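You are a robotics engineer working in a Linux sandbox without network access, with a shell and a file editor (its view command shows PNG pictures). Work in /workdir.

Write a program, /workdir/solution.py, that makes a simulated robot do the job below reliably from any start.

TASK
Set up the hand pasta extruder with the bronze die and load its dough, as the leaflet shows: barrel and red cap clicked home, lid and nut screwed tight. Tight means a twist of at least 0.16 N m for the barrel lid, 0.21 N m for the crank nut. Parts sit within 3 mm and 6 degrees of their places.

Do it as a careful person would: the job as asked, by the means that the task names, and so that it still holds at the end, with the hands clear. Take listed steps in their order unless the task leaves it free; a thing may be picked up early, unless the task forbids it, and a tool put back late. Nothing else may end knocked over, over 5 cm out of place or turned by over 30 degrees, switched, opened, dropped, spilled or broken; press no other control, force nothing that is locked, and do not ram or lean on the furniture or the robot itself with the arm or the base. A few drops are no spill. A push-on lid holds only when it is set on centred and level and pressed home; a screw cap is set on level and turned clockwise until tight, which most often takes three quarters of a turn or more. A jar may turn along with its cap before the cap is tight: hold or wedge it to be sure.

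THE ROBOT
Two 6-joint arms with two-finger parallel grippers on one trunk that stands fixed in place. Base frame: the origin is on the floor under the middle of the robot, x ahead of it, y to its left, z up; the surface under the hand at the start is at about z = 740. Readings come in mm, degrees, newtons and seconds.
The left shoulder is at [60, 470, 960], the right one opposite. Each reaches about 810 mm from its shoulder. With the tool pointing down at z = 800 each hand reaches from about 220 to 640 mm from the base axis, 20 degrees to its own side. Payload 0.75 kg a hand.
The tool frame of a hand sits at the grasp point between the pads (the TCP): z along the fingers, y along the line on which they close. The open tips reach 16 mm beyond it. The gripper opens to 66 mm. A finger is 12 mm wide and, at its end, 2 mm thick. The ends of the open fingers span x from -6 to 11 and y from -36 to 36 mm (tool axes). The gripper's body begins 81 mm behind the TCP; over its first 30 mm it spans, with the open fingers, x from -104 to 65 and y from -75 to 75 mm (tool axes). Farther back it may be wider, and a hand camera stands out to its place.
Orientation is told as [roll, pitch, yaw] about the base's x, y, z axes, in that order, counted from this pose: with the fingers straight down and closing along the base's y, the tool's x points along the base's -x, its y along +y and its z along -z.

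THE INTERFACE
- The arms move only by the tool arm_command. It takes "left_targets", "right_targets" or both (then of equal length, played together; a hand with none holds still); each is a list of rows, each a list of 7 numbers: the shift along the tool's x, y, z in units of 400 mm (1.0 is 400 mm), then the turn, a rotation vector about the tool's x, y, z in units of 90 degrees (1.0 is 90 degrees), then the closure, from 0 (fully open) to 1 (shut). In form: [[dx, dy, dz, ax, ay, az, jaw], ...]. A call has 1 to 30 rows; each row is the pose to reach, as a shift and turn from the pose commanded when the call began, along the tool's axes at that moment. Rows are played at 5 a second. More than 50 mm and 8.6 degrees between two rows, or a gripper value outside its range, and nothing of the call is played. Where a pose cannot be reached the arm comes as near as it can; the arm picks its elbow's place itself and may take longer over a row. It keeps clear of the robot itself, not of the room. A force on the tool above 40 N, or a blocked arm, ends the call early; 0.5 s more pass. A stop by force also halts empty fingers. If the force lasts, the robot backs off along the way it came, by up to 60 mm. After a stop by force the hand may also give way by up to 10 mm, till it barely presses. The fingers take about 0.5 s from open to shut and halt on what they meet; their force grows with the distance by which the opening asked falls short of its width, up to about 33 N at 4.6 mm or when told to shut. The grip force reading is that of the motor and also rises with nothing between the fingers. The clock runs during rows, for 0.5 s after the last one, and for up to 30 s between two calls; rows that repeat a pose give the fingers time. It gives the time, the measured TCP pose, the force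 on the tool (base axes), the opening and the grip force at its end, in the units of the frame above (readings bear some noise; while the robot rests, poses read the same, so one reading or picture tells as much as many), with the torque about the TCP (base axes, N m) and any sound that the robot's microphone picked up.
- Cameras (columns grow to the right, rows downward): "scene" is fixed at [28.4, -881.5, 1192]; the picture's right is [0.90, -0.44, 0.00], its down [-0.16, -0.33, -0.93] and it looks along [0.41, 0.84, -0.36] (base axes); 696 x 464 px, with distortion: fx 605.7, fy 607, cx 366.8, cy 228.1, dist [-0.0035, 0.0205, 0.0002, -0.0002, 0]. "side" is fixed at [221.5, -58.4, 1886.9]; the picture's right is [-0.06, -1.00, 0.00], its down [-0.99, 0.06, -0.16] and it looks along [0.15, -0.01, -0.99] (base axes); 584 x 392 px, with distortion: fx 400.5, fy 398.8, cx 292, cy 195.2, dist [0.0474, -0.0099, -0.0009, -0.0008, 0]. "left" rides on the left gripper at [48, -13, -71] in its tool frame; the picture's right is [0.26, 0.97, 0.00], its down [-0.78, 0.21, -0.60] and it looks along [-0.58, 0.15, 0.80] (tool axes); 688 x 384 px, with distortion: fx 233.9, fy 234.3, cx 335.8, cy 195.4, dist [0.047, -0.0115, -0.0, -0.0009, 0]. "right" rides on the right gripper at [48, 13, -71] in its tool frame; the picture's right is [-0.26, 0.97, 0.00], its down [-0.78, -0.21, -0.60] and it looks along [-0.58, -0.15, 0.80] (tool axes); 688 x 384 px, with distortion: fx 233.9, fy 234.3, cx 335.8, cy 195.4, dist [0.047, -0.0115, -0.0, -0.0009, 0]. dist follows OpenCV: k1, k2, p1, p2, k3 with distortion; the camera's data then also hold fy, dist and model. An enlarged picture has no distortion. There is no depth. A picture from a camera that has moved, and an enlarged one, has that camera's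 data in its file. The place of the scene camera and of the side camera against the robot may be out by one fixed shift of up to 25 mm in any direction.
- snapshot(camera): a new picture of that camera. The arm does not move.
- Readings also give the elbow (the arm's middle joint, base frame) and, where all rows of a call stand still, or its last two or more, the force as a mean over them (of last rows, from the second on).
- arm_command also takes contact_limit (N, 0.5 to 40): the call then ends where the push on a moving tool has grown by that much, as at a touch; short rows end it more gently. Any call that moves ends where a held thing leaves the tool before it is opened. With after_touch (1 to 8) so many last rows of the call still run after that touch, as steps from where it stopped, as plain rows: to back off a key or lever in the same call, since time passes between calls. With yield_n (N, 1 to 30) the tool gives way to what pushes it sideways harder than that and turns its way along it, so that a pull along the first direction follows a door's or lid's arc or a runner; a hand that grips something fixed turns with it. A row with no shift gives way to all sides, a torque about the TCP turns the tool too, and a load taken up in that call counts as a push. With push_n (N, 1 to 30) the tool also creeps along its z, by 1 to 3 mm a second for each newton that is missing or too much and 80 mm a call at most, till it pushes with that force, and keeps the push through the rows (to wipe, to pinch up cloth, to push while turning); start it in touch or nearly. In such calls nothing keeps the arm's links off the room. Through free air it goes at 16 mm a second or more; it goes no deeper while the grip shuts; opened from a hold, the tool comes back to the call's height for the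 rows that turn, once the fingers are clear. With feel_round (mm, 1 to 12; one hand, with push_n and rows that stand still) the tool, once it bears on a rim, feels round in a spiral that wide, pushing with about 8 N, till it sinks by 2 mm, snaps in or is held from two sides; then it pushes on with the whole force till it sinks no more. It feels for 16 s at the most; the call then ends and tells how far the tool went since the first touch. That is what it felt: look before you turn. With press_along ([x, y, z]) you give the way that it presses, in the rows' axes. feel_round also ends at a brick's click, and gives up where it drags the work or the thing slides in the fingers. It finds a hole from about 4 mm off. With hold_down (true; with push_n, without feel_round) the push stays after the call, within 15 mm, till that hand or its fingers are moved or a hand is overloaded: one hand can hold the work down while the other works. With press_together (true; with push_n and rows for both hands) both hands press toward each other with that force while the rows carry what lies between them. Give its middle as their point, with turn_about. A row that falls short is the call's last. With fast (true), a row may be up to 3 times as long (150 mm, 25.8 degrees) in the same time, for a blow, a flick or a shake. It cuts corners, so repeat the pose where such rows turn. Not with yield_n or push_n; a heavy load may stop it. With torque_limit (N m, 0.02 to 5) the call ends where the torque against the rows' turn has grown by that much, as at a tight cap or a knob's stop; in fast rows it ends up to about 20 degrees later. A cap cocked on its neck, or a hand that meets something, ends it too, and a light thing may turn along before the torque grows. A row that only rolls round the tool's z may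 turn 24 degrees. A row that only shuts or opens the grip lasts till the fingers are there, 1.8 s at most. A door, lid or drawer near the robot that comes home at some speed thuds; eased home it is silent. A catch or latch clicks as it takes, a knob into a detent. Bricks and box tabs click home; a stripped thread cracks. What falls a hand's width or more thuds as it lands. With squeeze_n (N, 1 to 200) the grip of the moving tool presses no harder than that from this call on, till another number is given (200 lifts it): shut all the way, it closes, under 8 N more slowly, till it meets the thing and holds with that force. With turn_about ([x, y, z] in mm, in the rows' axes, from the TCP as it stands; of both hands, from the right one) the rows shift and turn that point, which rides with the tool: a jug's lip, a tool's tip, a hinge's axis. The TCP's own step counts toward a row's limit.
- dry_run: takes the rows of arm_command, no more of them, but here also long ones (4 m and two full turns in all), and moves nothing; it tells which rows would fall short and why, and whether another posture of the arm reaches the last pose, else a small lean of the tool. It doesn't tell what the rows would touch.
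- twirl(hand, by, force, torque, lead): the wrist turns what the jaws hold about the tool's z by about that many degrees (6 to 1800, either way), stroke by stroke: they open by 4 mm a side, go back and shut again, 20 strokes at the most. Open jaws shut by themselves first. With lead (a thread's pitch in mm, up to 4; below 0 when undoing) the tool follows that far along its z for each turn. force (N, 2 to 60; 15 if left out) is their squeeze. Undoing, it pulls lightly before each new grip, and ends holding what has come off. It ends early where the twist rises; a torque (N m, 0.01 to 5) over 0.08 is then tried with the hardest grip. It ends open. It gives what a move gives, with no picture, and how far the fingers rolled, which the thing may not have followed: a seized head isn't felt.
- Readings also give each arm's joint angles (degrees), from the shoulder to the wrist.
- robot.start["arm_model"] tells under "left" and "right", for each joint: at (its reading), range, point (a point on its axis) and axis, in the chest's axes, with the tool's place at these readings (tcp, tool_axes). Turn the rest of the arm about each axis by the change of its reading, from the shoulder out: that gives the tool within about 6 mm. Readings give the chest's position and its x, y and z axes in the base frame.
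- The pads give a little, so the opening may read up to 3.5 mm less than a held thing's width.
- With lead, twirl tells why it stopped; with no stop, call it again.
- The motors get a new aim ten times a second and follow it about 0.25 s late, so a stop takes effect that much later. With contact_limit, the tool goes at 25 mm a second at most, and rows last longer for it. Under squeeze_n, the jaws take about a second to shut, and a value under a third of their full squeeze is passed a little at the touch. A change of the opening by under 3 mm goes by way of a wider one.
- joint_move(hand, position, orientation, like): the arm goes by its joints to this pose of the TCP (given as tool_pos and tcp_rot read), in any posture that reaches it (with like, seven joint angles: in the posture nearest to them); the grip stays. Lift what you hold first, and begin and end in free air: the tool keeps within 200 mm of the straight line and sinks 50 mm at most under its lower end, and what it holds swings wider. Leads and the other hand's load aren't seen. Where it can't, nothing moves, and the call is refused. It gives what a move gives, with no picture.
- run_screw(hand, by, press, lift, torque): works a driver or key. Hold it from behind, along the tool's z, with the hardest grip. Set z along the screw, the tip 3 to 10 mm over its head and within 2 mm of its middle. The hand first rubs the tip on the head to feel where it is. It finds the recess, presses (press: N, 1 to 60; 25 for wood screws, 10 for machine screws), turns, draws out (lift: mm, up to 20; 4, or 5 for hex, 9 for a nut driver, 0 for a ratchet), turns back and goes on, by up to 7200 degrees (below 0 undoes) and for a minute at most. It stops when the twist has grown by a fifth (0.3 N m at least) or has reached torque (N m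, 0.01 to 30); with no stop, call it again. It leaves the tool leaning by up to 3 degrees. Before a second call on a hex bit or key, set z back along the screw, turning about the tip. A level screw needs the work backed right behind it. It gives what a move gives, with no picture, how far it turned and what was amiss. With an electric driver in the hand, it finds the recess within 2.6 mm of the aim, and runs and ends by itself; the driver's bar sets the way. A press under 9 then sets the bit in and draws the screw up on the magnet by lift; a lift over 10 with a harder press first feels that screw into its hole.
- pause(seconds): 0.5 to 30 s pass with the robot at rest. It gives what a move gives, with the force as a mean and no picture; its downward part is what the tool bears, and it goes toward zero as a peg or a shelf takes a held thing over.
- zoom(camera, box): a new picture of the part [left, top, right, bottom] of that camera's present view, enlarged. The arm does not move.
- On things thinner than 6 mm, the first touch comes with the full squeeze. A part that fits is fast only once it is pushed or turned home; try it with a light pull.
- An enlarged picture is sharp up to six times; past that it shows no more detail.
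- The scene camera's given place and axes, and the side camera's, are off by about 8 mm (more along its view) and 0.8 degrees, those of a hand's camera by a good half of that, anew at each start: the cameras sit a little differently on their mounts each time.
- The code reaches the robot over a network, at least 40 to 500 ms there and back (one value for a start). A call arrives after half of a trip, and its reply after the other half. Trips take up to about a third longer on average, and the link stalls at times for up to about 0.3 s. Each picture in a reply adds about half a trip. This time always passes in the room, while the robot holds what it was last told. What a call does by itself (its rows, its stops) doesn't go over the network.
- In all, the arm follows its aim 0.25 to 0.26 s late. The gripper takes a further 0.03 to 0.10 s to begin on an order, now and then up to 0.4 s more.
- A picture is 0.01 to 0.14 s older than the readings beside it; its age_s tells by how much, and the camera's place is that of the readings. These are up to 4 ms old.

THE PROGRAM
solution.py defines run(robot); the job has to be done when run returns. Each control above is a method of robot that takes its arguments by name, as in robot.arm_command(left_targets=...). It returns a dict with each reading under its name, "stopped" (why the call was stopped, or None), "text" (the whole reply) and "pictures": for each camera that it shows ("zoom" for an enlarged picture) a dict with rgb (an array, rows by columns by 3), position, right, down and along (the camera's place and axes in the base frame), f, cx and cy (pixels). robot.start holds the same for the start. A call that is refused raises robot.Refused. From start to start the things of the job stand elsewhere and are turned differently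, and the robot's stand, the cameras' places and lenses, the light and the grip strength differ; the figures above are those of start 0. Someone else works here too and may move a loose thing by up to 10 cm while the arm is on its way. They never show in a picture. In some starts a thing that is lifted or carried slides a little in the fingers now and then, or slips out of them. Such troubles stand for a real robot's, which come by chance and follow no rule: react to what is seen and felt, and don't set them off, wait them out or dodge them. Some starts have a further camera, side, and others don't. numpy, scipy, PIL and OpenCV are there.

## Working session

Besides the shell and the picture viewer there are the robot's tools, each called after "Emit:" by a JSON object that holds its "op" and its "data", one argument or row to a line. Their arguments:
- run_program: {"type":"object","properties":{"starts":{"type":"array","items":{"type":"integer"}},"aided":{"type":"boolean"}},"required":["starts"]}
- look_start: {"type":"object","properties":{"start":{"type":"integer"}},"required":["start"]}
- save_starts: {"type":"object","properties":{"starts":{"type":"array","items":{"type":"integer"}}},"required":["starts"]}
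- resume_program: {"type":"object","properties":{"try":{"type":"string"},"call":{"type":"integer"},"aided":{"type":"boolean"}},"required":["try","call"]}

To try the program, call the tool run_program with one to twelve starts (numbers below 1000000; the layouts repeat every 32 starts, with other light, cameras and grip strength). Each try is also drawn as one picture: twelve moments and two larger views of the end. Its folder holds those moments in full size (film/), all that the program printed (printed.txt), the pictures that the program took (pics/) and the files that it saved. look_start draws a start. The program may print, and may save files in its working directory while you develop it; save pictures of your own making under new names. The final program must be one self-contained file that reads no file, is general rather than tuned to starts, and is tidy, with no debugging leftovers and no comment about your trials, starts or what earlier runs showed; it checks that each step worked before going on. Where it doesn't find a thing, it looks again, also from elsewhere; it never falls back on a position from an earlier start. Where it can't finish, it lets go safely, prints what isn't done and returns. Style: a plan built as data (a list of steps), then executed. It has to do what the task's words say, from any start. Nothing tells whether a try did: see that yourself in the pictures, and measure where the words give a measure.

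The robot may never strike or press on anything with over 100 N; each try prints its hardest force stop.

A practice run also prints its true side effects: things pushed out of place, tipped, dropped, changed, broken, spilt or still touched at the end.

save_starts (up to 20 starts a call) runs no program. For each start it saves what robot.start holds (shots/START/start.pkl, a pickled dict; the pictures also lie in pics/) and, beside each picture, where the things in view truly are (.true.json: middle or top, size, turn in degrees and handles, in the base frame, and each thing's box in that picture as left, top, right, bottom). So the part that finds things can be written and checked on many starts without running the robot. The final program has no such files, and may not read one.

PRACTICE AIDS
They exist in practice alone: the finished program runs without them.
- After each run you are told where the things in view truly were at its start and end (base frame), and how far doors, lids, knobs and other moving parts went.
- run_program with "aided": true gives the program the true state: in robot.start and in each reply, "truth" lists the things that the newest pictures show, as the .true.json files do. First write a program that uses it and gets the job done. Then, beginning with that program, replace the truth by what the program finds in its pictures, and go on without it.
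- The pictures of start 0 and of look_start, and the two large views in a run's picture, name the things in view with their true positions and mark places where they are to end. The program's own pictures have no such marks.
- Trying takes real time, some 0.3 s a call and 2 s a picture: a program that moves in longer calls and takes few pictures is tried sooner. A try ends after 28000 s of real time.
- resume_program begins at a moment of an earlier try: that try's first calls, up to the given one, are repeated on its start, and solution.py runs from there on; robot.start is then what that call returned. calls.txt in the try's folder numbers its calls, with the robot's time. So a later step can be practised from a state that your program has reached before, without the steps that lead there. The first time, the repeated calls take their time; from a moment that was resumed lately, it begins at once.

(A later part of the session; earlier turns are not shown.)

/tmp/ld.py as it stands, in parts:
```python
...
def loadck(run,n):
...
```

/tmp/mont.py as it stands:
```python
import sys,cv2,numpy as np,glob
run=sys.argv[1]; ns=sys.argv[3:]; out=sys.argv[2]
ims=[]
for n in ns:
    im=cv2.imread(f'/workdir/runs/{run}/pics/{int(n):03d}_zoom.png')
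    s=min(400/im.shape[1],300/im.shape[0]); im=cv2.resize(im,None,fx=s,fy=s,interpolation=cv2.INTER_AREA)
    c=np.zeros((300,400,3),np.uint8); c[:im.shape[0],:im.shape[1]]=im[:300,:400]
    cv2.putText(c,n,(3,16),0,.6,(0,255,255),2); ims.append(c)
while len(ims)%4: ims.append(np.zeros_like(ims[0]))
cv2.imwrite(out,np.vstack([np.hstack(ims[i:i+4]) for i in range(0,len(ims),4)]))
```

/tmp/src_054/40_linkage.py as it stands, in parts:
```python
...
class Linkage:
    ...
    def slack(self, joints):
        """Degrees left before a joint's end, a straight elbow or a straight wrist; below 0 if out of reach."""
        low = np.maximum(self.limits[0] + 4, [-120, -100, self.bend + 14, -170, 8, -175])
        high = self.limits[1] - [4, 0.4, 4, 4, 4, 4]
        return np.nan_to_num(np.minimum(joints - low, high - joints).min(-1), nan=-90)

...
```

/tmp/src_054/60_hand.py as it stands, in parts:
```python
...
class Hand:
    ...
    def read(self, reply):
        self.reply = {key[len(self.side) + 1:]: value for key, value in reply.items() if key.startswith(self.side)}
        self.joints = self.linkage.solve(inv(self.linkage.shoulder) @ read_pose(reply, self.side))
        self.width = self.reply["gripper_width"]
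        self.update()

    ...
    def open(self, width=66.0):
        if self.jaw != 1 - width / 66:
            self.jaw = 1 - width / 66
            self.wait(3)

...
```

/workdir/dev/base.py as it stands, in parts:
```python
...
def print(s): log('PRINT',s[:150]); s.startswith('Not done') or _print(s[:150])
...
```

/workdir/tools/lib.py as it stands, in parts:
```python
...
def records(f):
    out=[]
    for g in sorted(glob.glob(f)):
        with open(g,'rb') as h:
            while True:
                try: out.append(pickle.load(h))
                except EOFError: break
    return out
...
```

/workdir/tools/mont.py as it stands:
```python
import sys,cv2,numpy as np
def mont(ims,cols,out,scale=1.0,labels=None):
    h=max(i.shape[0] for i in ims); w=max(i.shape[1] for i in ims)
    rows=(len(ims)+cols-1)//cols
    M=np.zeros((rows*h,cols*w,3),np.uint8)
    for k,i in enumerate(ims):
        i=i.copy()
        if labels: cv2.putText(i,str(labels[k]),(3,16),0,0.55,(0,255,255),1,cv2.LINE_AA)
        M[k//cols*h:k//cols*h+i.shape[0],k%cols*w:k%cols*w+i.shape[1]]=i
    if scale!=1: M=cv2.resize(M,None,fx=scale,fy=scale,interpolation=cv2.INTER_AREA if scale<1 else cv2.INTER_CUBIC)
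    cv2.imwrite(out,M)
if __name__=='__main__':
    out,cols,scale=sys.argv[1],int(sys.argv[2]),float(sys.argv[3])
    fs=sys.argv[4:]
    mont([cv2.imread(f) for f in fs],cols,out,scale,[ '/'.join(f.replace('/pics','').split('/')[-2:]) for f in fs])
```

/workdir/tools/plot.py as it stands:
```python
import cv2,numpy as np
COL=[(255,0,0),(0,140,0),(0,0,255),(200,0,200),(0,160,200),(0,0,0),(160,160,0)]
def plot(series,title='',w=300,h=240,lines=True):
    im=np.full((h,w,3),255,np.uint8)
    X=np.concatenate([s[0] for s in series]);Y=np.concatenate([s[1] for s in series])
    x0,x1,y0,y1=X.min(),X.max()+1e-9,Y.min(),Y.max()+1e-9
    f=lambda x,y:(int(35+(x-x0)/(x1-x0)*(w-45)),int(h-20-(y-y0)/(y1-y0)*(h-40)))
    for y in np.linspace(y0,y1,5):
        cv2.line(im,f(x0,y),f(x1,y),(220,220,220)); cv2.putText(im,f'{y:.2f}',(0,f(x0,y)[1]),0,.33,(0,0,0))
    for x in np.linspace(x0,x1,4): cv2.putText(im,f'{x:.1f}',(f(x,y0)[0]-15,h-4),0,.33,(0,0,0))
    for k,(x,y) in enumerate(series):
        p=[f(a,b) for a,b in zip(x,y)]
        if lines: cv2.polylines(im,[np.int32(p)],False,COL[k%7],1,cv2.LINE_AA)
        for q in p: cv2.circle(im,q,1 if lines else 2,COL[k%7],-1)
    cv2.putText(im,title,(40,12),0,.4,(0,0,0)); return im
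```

```bash
cd /workdir; export OMP_NUM_THREADS=1; awk '/STEP put the crank/{f=1} /STEP set the nut/{f=0} f' runs/053_start64/log.txt | cut -c1-170 | head -40; cat /tmp/ld.py; sed -n 1,60p tools/lib.py; ls runs/053_start64/ck | tr '\n' ' '
```

```text
 399 1009.7 181.4 STEP put the crank on the auger
 399 1009.7 182.6 fetch crank 4.91 
 401 1015.8 183.0   sight crank [-0.9 -0.4  1.2  0.1  0.2 -0. ] 0.91 5 1
 401 1015.8 183.0 take crank right tilt 85.00 moved [-0.9 -0.4  1.2  0.1  0.2 -0. ]
 403 1021.7 183.0   close in [-1.1 -1.2 -1.1]
 406 1026.9 183.3   sight crank [ 0.9 -0.3  0.5 -0.2  0.6 -0.5] 0.84 5 1
 411 1046.7 184.1   sight crank [ 0.1  0.4 -0.   0.3 -0.1  0.1] 0.82 5 1
 415 1049.5 185.9   measure crank [ 0.3 -0.2  1.  -0.1 -0.2  0.2] sup 0.88 0.88 lean 0.7
 416 1049.5 186.0 TROUBLE the right arm does not reach @ __call__>bring>glide>trace right w21.0 
 420 1064.4 187.7   sight crank [ 0.4 -0.8 -0.   0.1 -0.2 -0.2] 0.83 5 1
 422 1070.9 187.8   set down [ 2.9  1.7  2.3  0.3 -0.7  0.2]
 437 1107.4 200.8   guess crank [ 393.4 -227.5  740. ] 0.32 [ 384.4 -218.5  750.9] 90.00
 437 1107.4 201.0   check crank 0.00 0.45
 439 1123.1 201.1   sight crank [-0.7  0.9 -1.3 -0.2  1.5  0.3] 0.84 1 1
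 443 1130.3 201.6   sight crank [-0.2  0.  -0.6  3.8  0.3 -0.3] 0.82 2 2
 443 1130.3 203.3   sight crank [-0.3  0.3 -0.8  2.7  0.6 -0.2] 0.80 17 2
 443 1130.3 205.2   sight crank [ 0.  -0.   0.1 -0.1 -0.1 -0. ] 0.81 17 2
 443 1130.3 206.5 fetch crank 3.01 
 445 1141.0 207.0   sight crank [ 0.8 -0.7  2.8 -5.9 -2.3  0.3] 0.87 5 1
 445 1141.0 207.0 take crank right tilt 55.00 moved [ 0.7 -0.6  1.7 -5.9 -2.3  0.3]
 447 1146.9 207.0   close in [-0.1 -0.3 -0.9]
 450 1152.0 207.4   sight crank [-0.1  0.2  0.3 -0.3 -0.  -0.2] 0.88 5 1
 454 1166.7 208.5   sight crank [-0.1 -0.   0.2 -0.4  0.2  0.4] 0.86 5 1
 458 1169.6 210.2   measure crank [ 0.7 -0.5  0.2  1.  -1.  -0.5] sup 0.84 0.84 lean 0.7 wire arm
 459 1175.7 210.4   peck 33.70 22.70 [-0.3 -0.8  0.  -0.3 -0.   0.1] offset [0. 0.]
 462 1175.7 212.1   measure crank [ 0.1  0.2  0.  -0.1  0.1  0.2] sup 0.87 0.88 lean 0.7 wire arm
 463 1181.4 212.3   peck 20.50 9.60 [-1.   1.2  0.   0.   0.1  0.3] offset [0. 0.]
 466 1181.4 214.3   measure crank [ 0.1 -0.  -0.2  0.4 -0.4 -0.2] sup 0.90 0.89 lean 0.7 wire arm
 470 1187.1 216.7   measure crank [ 0.3  0.1 -0.5 -0.3  0.5  0.2] sup 0.88 0.88 lean 0.7 wire arm
 470 1187.1 217.0   down [ 0.1  0.7  0.2 -0.1  0.1  1. ]
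 475 1195.6 219.0   measure crank [0.2 1.  0.8 0.  0.3 1.3] sup 0.86 0.86 lean 0.8 wire arm
 475 1195.6 219.2   VERIFY crank [ 0.9  0.9  0.9 -3.6 -2.9 -0.1] 0.52 0.86 
 475 1195.6 219.2 CHECKPOINT put the crank on the auger
exec(open('/workdir/tools/lib.py').read())
def loadck(run,n):
    st=pickle.load(open(f"/workdir/runs/{run.replace('_','_start')}/ck/{n}.pkl",'rb'))
    cell=Cell(type('R',(),{'start':st['start']})()); vars(cell).update(st['cell'])
    for t in st['things']: p=Part(t['name'],t['pose']); vars(p).update(t['extra']); cell.things.append(p)
    for h,(a,l,held) in zip(cell.hands,st['hands']): vars(h).update(a); vars(h.linkage).update(l); h.update()
    for t in st['things']:
        if t['rides'] and cell[t['rides']]: cell[t['name']].ride(cell[t['rides']])
    cell.truth=st['truth']
    return cell
np.set_printoptions(precision=1)
import glob,sys,pickle,json,time,os
sys.path.insert(0,'/workdir/tools')
for _f in sorted(glob.glob('/workdir/src/[0-9][0-9]_*.py')):
    exec(compile(open(_f).read(),_f,'exec'))
from mont import mont
from plot import plot
np.set_printoptions(suppress=True,linewidth=220,precision=2)
def campose(p):
    T=np.eye(4); R=np.c_[p['right'],p['down'],p['along']]; u,_,v=np.linalg.svd(R); T[:3,:3]=u@v; T[:3,3]=p['position']; return T
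def overlay(view,bodies,k=1,crop=None,most=900,col=None):
    im=cv2.resize(np.ascontiguousarray(view.rgb[:,:,::-1]),None,fx=k,fy=k,interpolation=cv2.INTER_CUBIC); allp=[]
    for i,b in enumerate(bodies):
        o=Outline(view,b,most)
        if len(o.rows)<1: continue
        o.project(); allp.append(o.pixels)
        for p in (o.pixels+.5)*k-.5: cv2.circle(im,tuple(int(x) for x in np.round(p*16)),16,col or [(0,255,0),(255,0,255),(0,255,255),(255,255,0),(0,0,255)][i%5],-1,cv2.LINE_AA,4)
    if crop and allp:
        p=allp[0]*k; c=(p.min(0)+p.max(0))/2; r=np.ptp(p,axis=0).max()/2*1.12+4; s=crop/(2*r)
        im=cv2.warpAffine(im,np.array([[s,0,crop/2-s*c[0]],[0,s,crop/2-s*c[1]]]),(crop,crop),flags=cv2.INTER_AREA)
    return im
TN={'small floured pan':'pan','swing wire arm':'wire arm','bronze rigatoni die':'die','hopper funnel':'funnel','feed auger':'auger','extruder crank':'crank','firm dough ball':'ball','loop pusher':'pusher','post cap':'cap','extruder barrel':'barrel','barrel lid':'lid','crank nut':'nut','steel spaghetti die':'steel die','extruder stand':'stand','dough board':'board','drying block':'block'}
def undist(p):
    K=np.array([[p['f'],0,p['cx']],[0,p['fy'],p['cy']],[0,0,1]]); K2=K.copy(); K2[1,1]=p['f']
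    return dict(p,rgb=cv2.undistort(p['rgb'],K,np.array(p['dist']),None,K2))
class Still:
    def __init__(s,n): s.start=pickle.load(open(f'/workdir/shots/{n}/start.pkl','rb'))
    def zoom(s,camera,box): return {'pictures':{'zoom':undist(s.start['pictures'][camera])}}
def loadpic(f):
    p=json.load(open(f[:-4]+'.json')); p['rgb']=cv2.imread(f)[:,:,::-1].copy(); return p
def records(f):
    out=[]
    for g in sorted(glob.glob(f)):
        with open(g,'rb') as h:
            while True:
                try: out.append(pickle.load(h))
                except EOFError: break
    return out
def thaw(r):
    tag,n,V,B,S=r; P={t['name']:Part({'ball2':'second ball'}.get(t['name'],t['name']),t['pose']) for t in S+B}
    views=[View({**v,'rgb':cv2.imdecode(v['rgb'],1)},Body(None,v['pose']),[Body([PALM,FOREARM,UPPER_ARM,*FINGERS][i],p) for i,p in v['robot']]+list(P.values())) for v in V]
    return views,[P[t['name']] for t in B]
def brief(*a): return ""
def log(*a): print(*[f'{x:.2f}' if isinstance(x,float) else x for x in a])
def show(*a): pass
def record(*a): pass
109.pkl 132.pkl 160.pkl 185.pkl 212.pkl 244.pkl 265.pkl 294.pkl 321.pkl 399.pkl 475.pkl 498.pkl 712.pkl 723.pkl 76.pkl 762.pkl 783.pkl 806.pkl 845.pkl 867.pkl 869.pkl 
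```

```bash
cd /workdir; grep -n "class Grip" -A32 src/50_parts.py; grep -n -i "crank\|HANDLE\|TILTS" src/50_parts.py; cat src/75_parts_finding.py | sed -n 1,125p
```

```text
7:class Grip:
8-    """A place at which a part is held: tool poses in the part's frame, by tilt and heading.
9-
10-    The fingertips reach `past` mm beyond the place, but stay above the height `low`. The open fingers
11-    have `play` on either side; with `aside`, one of them stands that much farther off, with `roll`, higher.
12-    """
13-
14-    def __init__(self, place, width, headings=ALL_ROUND, past=7, low=-99, squeeze=200, cost=0, play=6, aside=0, roll=0):
15-        self.place, self.width, self.squeeze, self.cost = np.array(place, float), width, squeeze, cost
16-        self.opening = min(width + 2 * play + abs(aside), 66.0)
17-        self.poses = pointing(place, np.array(headings, float), TILTS[:, None], roll) @ shift(-2, aside / 2, past - 16)
18-        lowest = carry(self.poses, [(-4, 0, 16), (8, 0, 16)])[..., 2].min(-1)
19-        self.poses[..., 2, 3] += np.maximum(low - lowest, 0)
20-
21-
22-class Kind:
23-    """A sort of thing. `period` is the turn about its axis after which it fits the same; 0 if it is round."""
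24-
25-    def __init__(self, colour, solids, period, *grips):
26-        self.colour, self.shape, self.period, self.grips = colour, Shape(*solids), period, grips
27-        cells = self.shape.skin // np.clip(self.shape.radius / 6, 7, 14)
28-        self.probes = self.shape.skin[np.unique(cells, axis=0, return_index=True)[1]]
29-        self.centre = self.shape.skin.mean(0)
30-
31-    def twins(self, pose):
32-        """All poses that fit like this one."""
33-        return pose @ turn("z", np.arange(0, 360, self.period or 5))
34-
35-    @functools.cached_property
36-    def rests(self):
37-        """The poses in which it stays on a level surface, found by letting it topple; upright comes first."""
38-        corners = self.shape.skin[ConvexHull(self.shape.skin).vertices] - self.centre
39-        random, poses = np.random.default_rng(0), [np.eye(4)]
3:TILTS = np.arange(-150, 151, 5.0)
17:        self.poses = pointing(place, np.array(headings, float), TILTS[:, None], roll) @ shift(-2, aside / 2, past - 16)
66:HANDLE = shift(85.8)
111:    "crank": Kind("plain", [
113:        Lathe([(0, 21.7), (9.4, 21.7), (10.9, 23.7), (10.9, 61.7), (6.9, 65.7), (0, 65.7)], HANDLE)], 360,
136:         "pusher", "barrel", "lid", "crank", "auger"]
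# ---------------------------------------------------------------- finding the parts

CAMERA_DOUBT = loose(0.7, 0.7, 0.15, 0.15)
SEEN = 0.6    # the share of a model's edges that a close look has to confirm
IN_HAND = (3, 3, 4, 4)
SLIDES = np.array([shift(x, 0, z) for x in (0, -8, 8) for z in (0, -8, 8)] + [*turn("y", (-40, -26, -13, 13, 26, 40))])
TIPS = np.array([turn("x", x) @ turn("y", y) for x in (0, -7, 7) for y in (0, -7, 7)])
SHIFTS = np.array([shift(z=z) for z in (-27, -18, -9, 9)])


def doubt(part, across, up, tip, spin):
    """The covariance of a part's pose; a round part is kept from turning about its axis."""
    covariance = loose(across, up, tip, spin)
    if not part.kind.period:
        axis = part.pose[:3, 2]
        keep = np.eye(3) - 0.999 * (np.eye(3) if part.kind is KINDS["ball"] else np.outer(axis, axis))
        covariance[3:, 3:] = keep @ covariance[3:, 3:] @ keep
    return covariance


def at_rest(part):
    """How far off the known pose of a part may be that lies somewhere."""
    return 8, 2, 0.3 if lean(part.pose) < 2 and part.pose[2, 3] < TABLE + 4 else 2, 8


def all_ways(kind, rests, step):
    """The resting poses, turned all round by steps, with the thing's middle over the origin."""
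    return np.array([turn("z", yaw) @ kind.centred(rest) for rest in rests
                     for yaw in range(0, 360 if kind.period or 1 < lean(rest) < 179 else 1, step)])


def spun(part):
    """A part's pose and, unless it is round, some that are turned a little about its axis."""
    return part.pose @ turn("z", (0, -26, -13, 13, 26) if part.kind.period else [0])


def match(views, part, play, poses, least=SEEN):
    """Fits a part to the views from each of the poses and keeps the best fit, if that is confirmed at `least`.

    Returns how well it is confirmed, or else 0.
    """
    before, cameras, fits = part.pose, {view.camera: view.camera.pose for view in views[1:]}, []
    for pose in poses:
        part.pose = pose
        fit([(view, part) for view in views], {part: doubt(part, *play)} | dict.fromkeys(cameras, CAMERA_DOUBT),
            (8, 5, 3, 1.5, 0.8)[play[0] < 5:])
        fits.append((confirmed(views, [part], 0.25) - min(0.003 * norm(gap(poses[0], part.pose)), 0.06), part.pose))
        for camera, place in cameras.items():
            camera.pose = place
    support, pose = max(fits, key=first)
    part.pose = pose; log('  sight', part.name, gap(before, part.pose), support, len(poses), len(views)); show('sight' + part.name, views, [part])  #dev
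    part.pose = pose if support >= least else before
    return support * (support >= least)


def hunt(views, part, pads=None, least=0.0):
    """Like `match`, for a part that may be far from its known pose: it is shifted and turned while the fit improves.

    `pads` is the frame of the fingers' pads, if it is held.
    """
    before, support = part.pose, 0
    for _ in range(4):
        frame, slips = (part.pose, TIPS) if pads is None else (pads, SLIDES)
        poses = [*spun(part), *part.pose @ SHIFTS, *frame @ slips[1:] @ inv(frame) @ part.pose]
        last, support = support, match(views, part, IN_HAND, poses, 0)
        if support > 0.85 or support < last + 0.03:
            break
    part.pose = part.pose if support >= least else before
    return support * (support >= least)


def sight(hand, part, play):
    """Looks at a part from where the hand is and corrects its pose. Tells whether it was seen there."""
    return match([hand.zoom(part.points, 12)], part, play, spun(part))


def look_at(cell, points, distance, slope, **wishes):
    """Takes the hand on that side to where it sees the points."""
    hand = max(cell.hands, key=lambda hand: own_side(hand, points.mean(0))[1])
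    if norm((hand.other.tool.middle - points.mean(0))[:2]) < 330:
        park(hand.other)
    hand.open()
    go(hand, hand.linkage.tool(hand.vantage(points, distance, slope, **wishes)))
    return hand


def look_with_both(cell, points, distance, slope, ignore):
    """Views of the points from both hands, at about right angles to each other."""
    across = None
    for hand in cell.hands:
        hand.open()
        hand.travel(hand.vantage(points, distance, slope, across, [hand.joints], ignore))
        across = (points.mean(0) - hand.camera.pose[:3, 3]) * [1, 1, 0]
    return [hand.zoom(points, 10) for hand in cell.hands]


def sweep(ghost, views, poses, half):
    """Slides a model over the table from each of the poses. Returns the (score, pose) that most edges agree with."""
    steps = np.array(list(itertools.product(*[np.arange(-half, half + 1, 3.0)] * 2, [0])))
    best, before = (-np.inf, None), ghost.pose
    for pose in poses:
        ghost.pose, total, count = pose, np.zeros(len(steps)), 0.6
        for view in views:
            line = Outline(view, ghost, 90)
            if len(line.rows) > 3:
                line.project()
                pixels = np.clip(view.project(line.points + steps[:, None])[0] + 0.5, 0, view.size - 1).astype(int)
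                facing = np.int32(bearing(line.across) / 22.5 + 8.5) % 8
                total += line.share * view.grain[facing, pixels[..., 1], pixels[..., 0]].mean(1)
                count += line.share
        best = max(best, (total.max() / count / 100, shift(*steps[total.argmax()]) @ pose), key=first)
    ghost.pose = before
    return best


class Search:
    """The search for loose things in some wide views of a stretch of the table."""

    def __init__(self, cell, views, middle=None, half=(280, 600)):
        self.cell, self.views, self.palettes = cell, views, [Palette(view, cell["stand"]) for view in views]
        self.middle, self.half = carry(cell["stand"].pose, (30, 0, 0)) if middle is None else middle, np.array(half)
        for thing in list(cell.things):
            self.know(thing)

    def know(self, thing):
```

```bash
cd /workdir; export OMP_NUM_THREADS=1; sed -n 108,116p src/50_parts.py; cat > /tmp/a1.py <<'E'
exec(open('/tmp/ld.py').read())
cell=loadck('053_64',399)
h=cell.hands[1]
print(h.linkage.limits, h.linkage.bend)
R=records('/workdir/runs/053_start64/*moves*') or records('/workdir/runs/053_start64/*/*moves*')
print(len(R))
for d in sorted(glob.glob('/workdir/runs/05[23]_start*')):
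    R=records(d+'/*moves*') or records(d+'/*/*moves*')
    rs=[r for r in R if r[8]=='crank']
    print(d[-11:])
    for r in rs[1:7] if d.endswith('64') else rs[-1:]:
        print('   ',r[2][-1],r[7],round(float(h.linkage.slack(r[7])),1),r[11],r[12])
E
python3 /tmp/a1.py
```

```text
    "lid": Kind("pale", [
        Lathe([(26, 0.5), (29.5, 0.5), (29.5, 17.6), (11.9, 17.8), (11.9, 29.7), (7.7, 29.7), (7.7, 13), (26, 13)])], 0,
        Grip((0, 0, 10), 59, past=8, low=3)),
    "crank": Kind("plain", [
        tube(0, 10.9, 0, 21.6), box((8, 95.2), (-6.4, 6.4), (16, 21.7)),
        Lathe([(0, 21.7), (9.4, 21.7), (10.9, 23.7), (10.9, 61.7), (6.9, 65.7), (0, 65.7)], HANDLE)], 360,
        Grip((85.8, 0, 42), 21.8)),
    "nut": Kind("black", [
        Lathe([(0, 13), (3.3, 13), (3.3, 0.4), (14.1, 0.4), (14.1, 13.4), (11, 18), (0, 18)], crease=30)], 0,
[[-175. -104.    2. -175. -105. -175.]
 [ 175.   70.  178.  175.  126.  175.]] 11.2283770675812
377
052_start20
    [ 61.1  39.7  53.8 -32.2  31.   32.5] [ 61.3  39.6  54.  -32.4  31.1  32.4] 23.1 glide bring
052_start21
    [47.9 21.3 78.9  7.1 31.5 -2.4] [47.8 21.3 78.8  7.  31.4 -2.6] 23.4 glide bring
052_start22
    [  59.1   18.2  107.6 -146.9   31.2  -24.4] [  59.    18.1  107.5 -147.2   31.   -24.4] 22.8 glide bring
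052_start23
    [  57.6   24.6  103.1 -157.9   39.6  -21.1] [  57.7   24.5  103.1 -157.7   39.8  -21.2] 12.3 glide bring
052_start24
    [  65.8   35.1   75.7 -105.6   30.6  -66.5] [  65.9   35.1   75.4 -105.9   30.7  -66.7] 22.7 glide bring
052_start25
    [  58.8   23.7  100.3 -167.6   31.9   -7.4] [  58.8   23.6  100.2 -167.9   31.7   -7.4] 2.1 glide bring
052_start26
052_start27
    [ 54.8  24.4  77.2 -30.6  28.3  37.1] [ 54.7  24.2  77.5 -30.4  28.2  36.8] 20.2 glide bring
052_start28
    [  61.1   30.    85.3 -127.2   24.7  -53.6] [  61.1   30.    85.3 -127.1   24.7  -54.2] 16.7 glide bring
052_start29
    [  64.7   27.4   93.5 -127.3   34.7  -45.6] [  64.8   27.1   93.6 -127.6   34.5  -45.4] 26.5 glide bring
053_start30
    [  61.7   26.3   95.4 -142.2   32.2  -32.8] [  61.7   26.3   95.4 -142.9   32.4  -32.6] 24.4 glide bring
053_start31
    [ 58.3  38.5  56.3 -25.7  28.9  33.6] [ 58.3  38.3  56.5 -26.3  28.9  33.9] 20.9 glide bring
053_start64
    [ 51.5  14.7 101.7 145.4  25.1  30.9] [ 51.4  14.9 102.1 144.9  25.2  31.1] 17.2 go offer
    [ 51.6  15.6 102.6 147.5  26.1  28.6] [ 51.6  15.6 102.8 147.3  25.9  28.9] 17.9 glide bring
    [ 40.4  18.2 118.8  -8.9  42.9  93.4] [ 40.4  18.2 118.9  -8.9  43.2  93.5] 35.2 go lower
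    [ 40.4  23.6 119.3 -10.   37.5  94.7] [ 40.4  23.6 119.4  -9.8  37.4  94.5] 29.4 glide bring
    [ 40.4  26.3 119.3 -10.8  34.8  95.6] [ 40.4  25.9 119.3 -11.3  34.5  95.9] 26.5 glide bring
    [ 56.   28.  111.8 -38.5  61.9 -54.5] [ 56.   28.1 111.8 -38.4  62.  -54.1] 41.5 glide bring
053_start67
    [  61.2   19.7  109.4 -148.8   42.4  -29.6] [  61.2   19.6  109.2 -149.    42.5  -29.5] 21.0 glide bring
053_start71
    [52.4 26.7 73.7  5.5 25.9 -3.5] [52.5 26.5 73.9  5.6 25.6 -3.8] 17.6 glide bring
053_start74
    [50.1 19.7 84.1 -4.7 21.  12.1] [50.1 19.7 84.1 -5.2 20.8 12.5] 12.8 glide bring
053_start81
    [  59.1   23.2   99.9 -161.5   27.6  -16.6] [  59.2   23.   100.2 -161.8   27.8  -16.5] 8.2 glide bring
053_start90
    [  52.4   16.5  111.6 -173.9   34.7    4.1] [  52.4   16.4  111.6 -174.1   34.6    4.3] -4.1 glide bring
053_start91
    [ 53.2  21.3  82.7 -20.3  22.7  22.3] [ 53.2  21.3  82.5 -20.1  22.9  21.9] 14.9 glide bring
053_start93
    [  62.1   24.2  100.8 -148.6   33.4  -28.5] [  62.1   24.2  100.7 -149.1   33.7  -28.3] 20.9 glide bring
```

```bash
cd /workdir; cat runs/054_start102/calls.txt | grep -n joint_move; ls runs/054_start107/pics | grep png | tail -72 | head -20 | tr '\n' ' '; ls runs/054_start102/pics | grep -c png
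```

```text
1:1 0.9 s joint_move
3:3 7.0 s joint_move
416:416 1059.3 s joint_move
615_zoom.png 620_zoom.png 623_zoom.png 628_zoom.png 633_zoom.png 639_zoom.png 642_zoom.png 647_zoom.png 652_zoom.png 655_zoom.png 660_zoom.png 665_zoom.png 668_zoom.png 674_zoom.png 677_zoom.png 682_zoom.png 687_zoom.png 690_zoom.png 695_zoom.png 700_zoom.png 536
```

```bash
cd /workdir; export OMP_NUM_THREADS=1; L=$(ls runs/054_start107/pics | grep png | sed 's/_zoom.png//' | grep -E '^[0-9]+$' | sort -n | tail -64 | head -16 | tr '\n' ' '); echo $L; python3 /tmp/mont.py 054_start107 /tmp/m107.png $L; cat > /tmp/a2.py <<'E'
exec(open('/tmp/ld.py').read())
import collections
C=collections.defaultdict(list)
for d in sorted(glob.glob('/workdir/runs/05[23]_start*')):
    R=records(d+'/*moves*') or records(d+'/*/*moves*')
    W=collections.defaultdict(list)
    for r in R:
        q=r[7]
        if r[11]=='glide' or r[11]=='swing': W[(r[8],r[12] if not r[8] else '')].append((170-abs(q[3]))*np.sin(np.radians(q[4])))
    for k in W: C[k].append(int(min(W[k])))
for k in C: print(k,sorted(C[k]))
E
python3 /tmp/a2.py; for d in runs/052_* runs/053_*; do awk '/STEP turn the crank/{f=1} /STEP stand the/{f=0} f' $d/log.txt | grep -E "sight crank" | head -1| cut -c20-125 ; done
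```

```text
1041 1044 1053 1064 1071 1072 1076 1077 1081 1082 1085 1086 1090 1091 1095 1096
(None, 'close_in') [5, 12, 14, 15, 16, 19, 27, 34, 37, 38, 38, 39, 39, 39, 43, 43, 44, 46, 52, 58]
('lid', '') [56, 61, 63, 70, 73, 74, 89, 97, 98, 105, 105, 112, 114, 116, 116, 120, 120, 122, 125]
(None, 'release') [-2, 1, 4, 10, 14, 15, 16, 17, 20, 28, 34, 36, 39, 42, 42, 48, 50, 51, 54, 55]
('pan', '') [22, 23, 61, 67, 80, 80, 82, 87, 90, 92, 92, 95, 96, 97, 102, 102, 102, 106, 107, 117]
('wire arm', '') [59, 71, 76, 77, 85, 88, 90, 97, 98, 100, 105, 105, 105, 105, 106, 120, 123, 123, 128, 129]
('die', '') [61, 65, 71, 73, 74, 78, 87, 89, 89, 90, 104, 106, 121, 121, 121, 122, 123, 123, 124, 132]
('cap', '') [46, 62, 66, 79, 80, 83, 92, 105, 122, 125, 133, 135, 136, 140, 143, 144, 145, 147, 151, 152]
('barrel', '') [30, 42, 43, 47, 73, 79, 84, 98, 102, 110, 113, 114, 115, 121, 131, 132, 135, 137, 137, 139]
('funnel', '') [44, 51, 52, 64, 75, 82, 82, 84, 91, 93, 94, 95, 99, 100, 103, 106, 111, 113, 114, 118]
('auger', '') [40, 54, 58, 60, 67, 74, 74, 75, 76, 77, 78, 84, 86, 87, 88, 90, 93, 96, 108]
(None, 'regrip') [67, 67, 80, 81, 81, 83, 87, 88, 91, 93, 98, 99, 104, 104, 106, 115, 121, 128, 136]
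(None, '__call__') [32, 33, 35, 38, 38, 38, 43, 52, 54, 56, 71, 74, 75, 76, 80, 96, 111, 122, 133]
(None, 'tighten') [32, 38, 39, 39, 40, 42, 43, 51, 52, 55, 71, 73, 75, 76, 77, 96, 109, 120, 131]
('crank', '') [-2, 1, 3, 5, 7, 7, 9, 11, 13, 14, 17, 19, 24, 24, 32, 42, 42, 55, 71]
('nut', '') [46, 57, 61, 72, 88, 92, 95, 107, 117, 120, 124, 126, 127, 130, 130, 133, 142, 142, 147]
(None, 'lead') [43, 76, 83, 84, 95, 96, 98, 99, 100, 101, 102, 103, 104, 106, 106, 107, 108, 117]
(None, 'straighten') [35, 38, 38, 40, 40, 44, 45, 48, 55, 55, 56, 56, 57, 57, 58, 61, 62, 63]
('first ball', '') [14, 44, 45, 63, 94, 97, 103, 104, 106, 110, 112, 115, 118, 121, 123, 131, 135]
('second ball', '') [45, 61, 64, 68, 69, 73, 75, 83, 84, 94, 95, 111, 114, 125, 126, 126, 141]
('pusher', '') [28, 43, 45, 48, 55, 55, 67, 81, 84, 86, 91, 91, 92, 105, 116, 122, 125, 139]
 sight crank [ 0.4 -2.7  0.4  0.  -0.4  0.8] 0.86 1 2
 sight crank [-1.9 -0.5  0.1  2.1  0.2 -0. ] 0.83 1 2
 sight crank [-0.5  2.7 -0.3 13.6 -1.1  2. ] 0.84 1 2
 sight crank [ 2.1  0.2  0.  -0.6 -1.5 -0.1] 0.86 1 2
 sight crank [-1.2 -1.8  1.5 12.  -0.9 -8.1] 0.85 1 2
 sight crank [  1.    0.6   2.7  15.3   2.2 -12.5] 0.87 1 2
 sight crank [ 0.3 -1.   0.1  2.3  1.1  3.9] 0.80 1 2
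 sight crank [-0.2 -2.  -0.5  9.9 -0.9 12.9] 0.66 1 2
 sight crank [ 1.4 -4.4  1.5  5.3 -0.4 -6.7] 0.87 1 2
 sight crank [-0.8 -1.5  0.5 -0.1 -1.8 -0.6] 0.86 1 2
 sight crank [ 0.3 -0.1  1.  10.3 -1.  -7.3] 0.84 1 2
 sight crank [ 0.8 -0.1 -0.7  0.1 -0.9 -0.2] 0.88 1 2
 sight crank [ -0.1  -1.2   0.5   5.    0.2 -34.2] 0.82 1 2
 sight crank [-0.8 -0.9  0.6 -0.4  0.4 -0.6] 0.85 1 2
 sight crank [ 0.2 -2.8  1.6 -0.5 -1.  -0.8] 0.83 1 2
 sight crank [ 0.7 -0.1 -0.  -0.3 -1.6 -0.3] 0.81 1 2
 sight crank [-1.3 -1.2  0.3  0.6 -0.3 -2.6] 0.82 1 2
 sight crank [-0.1 -0.6  0.3 -0.5 -0.5 -0.4] 0.85 1 2
```

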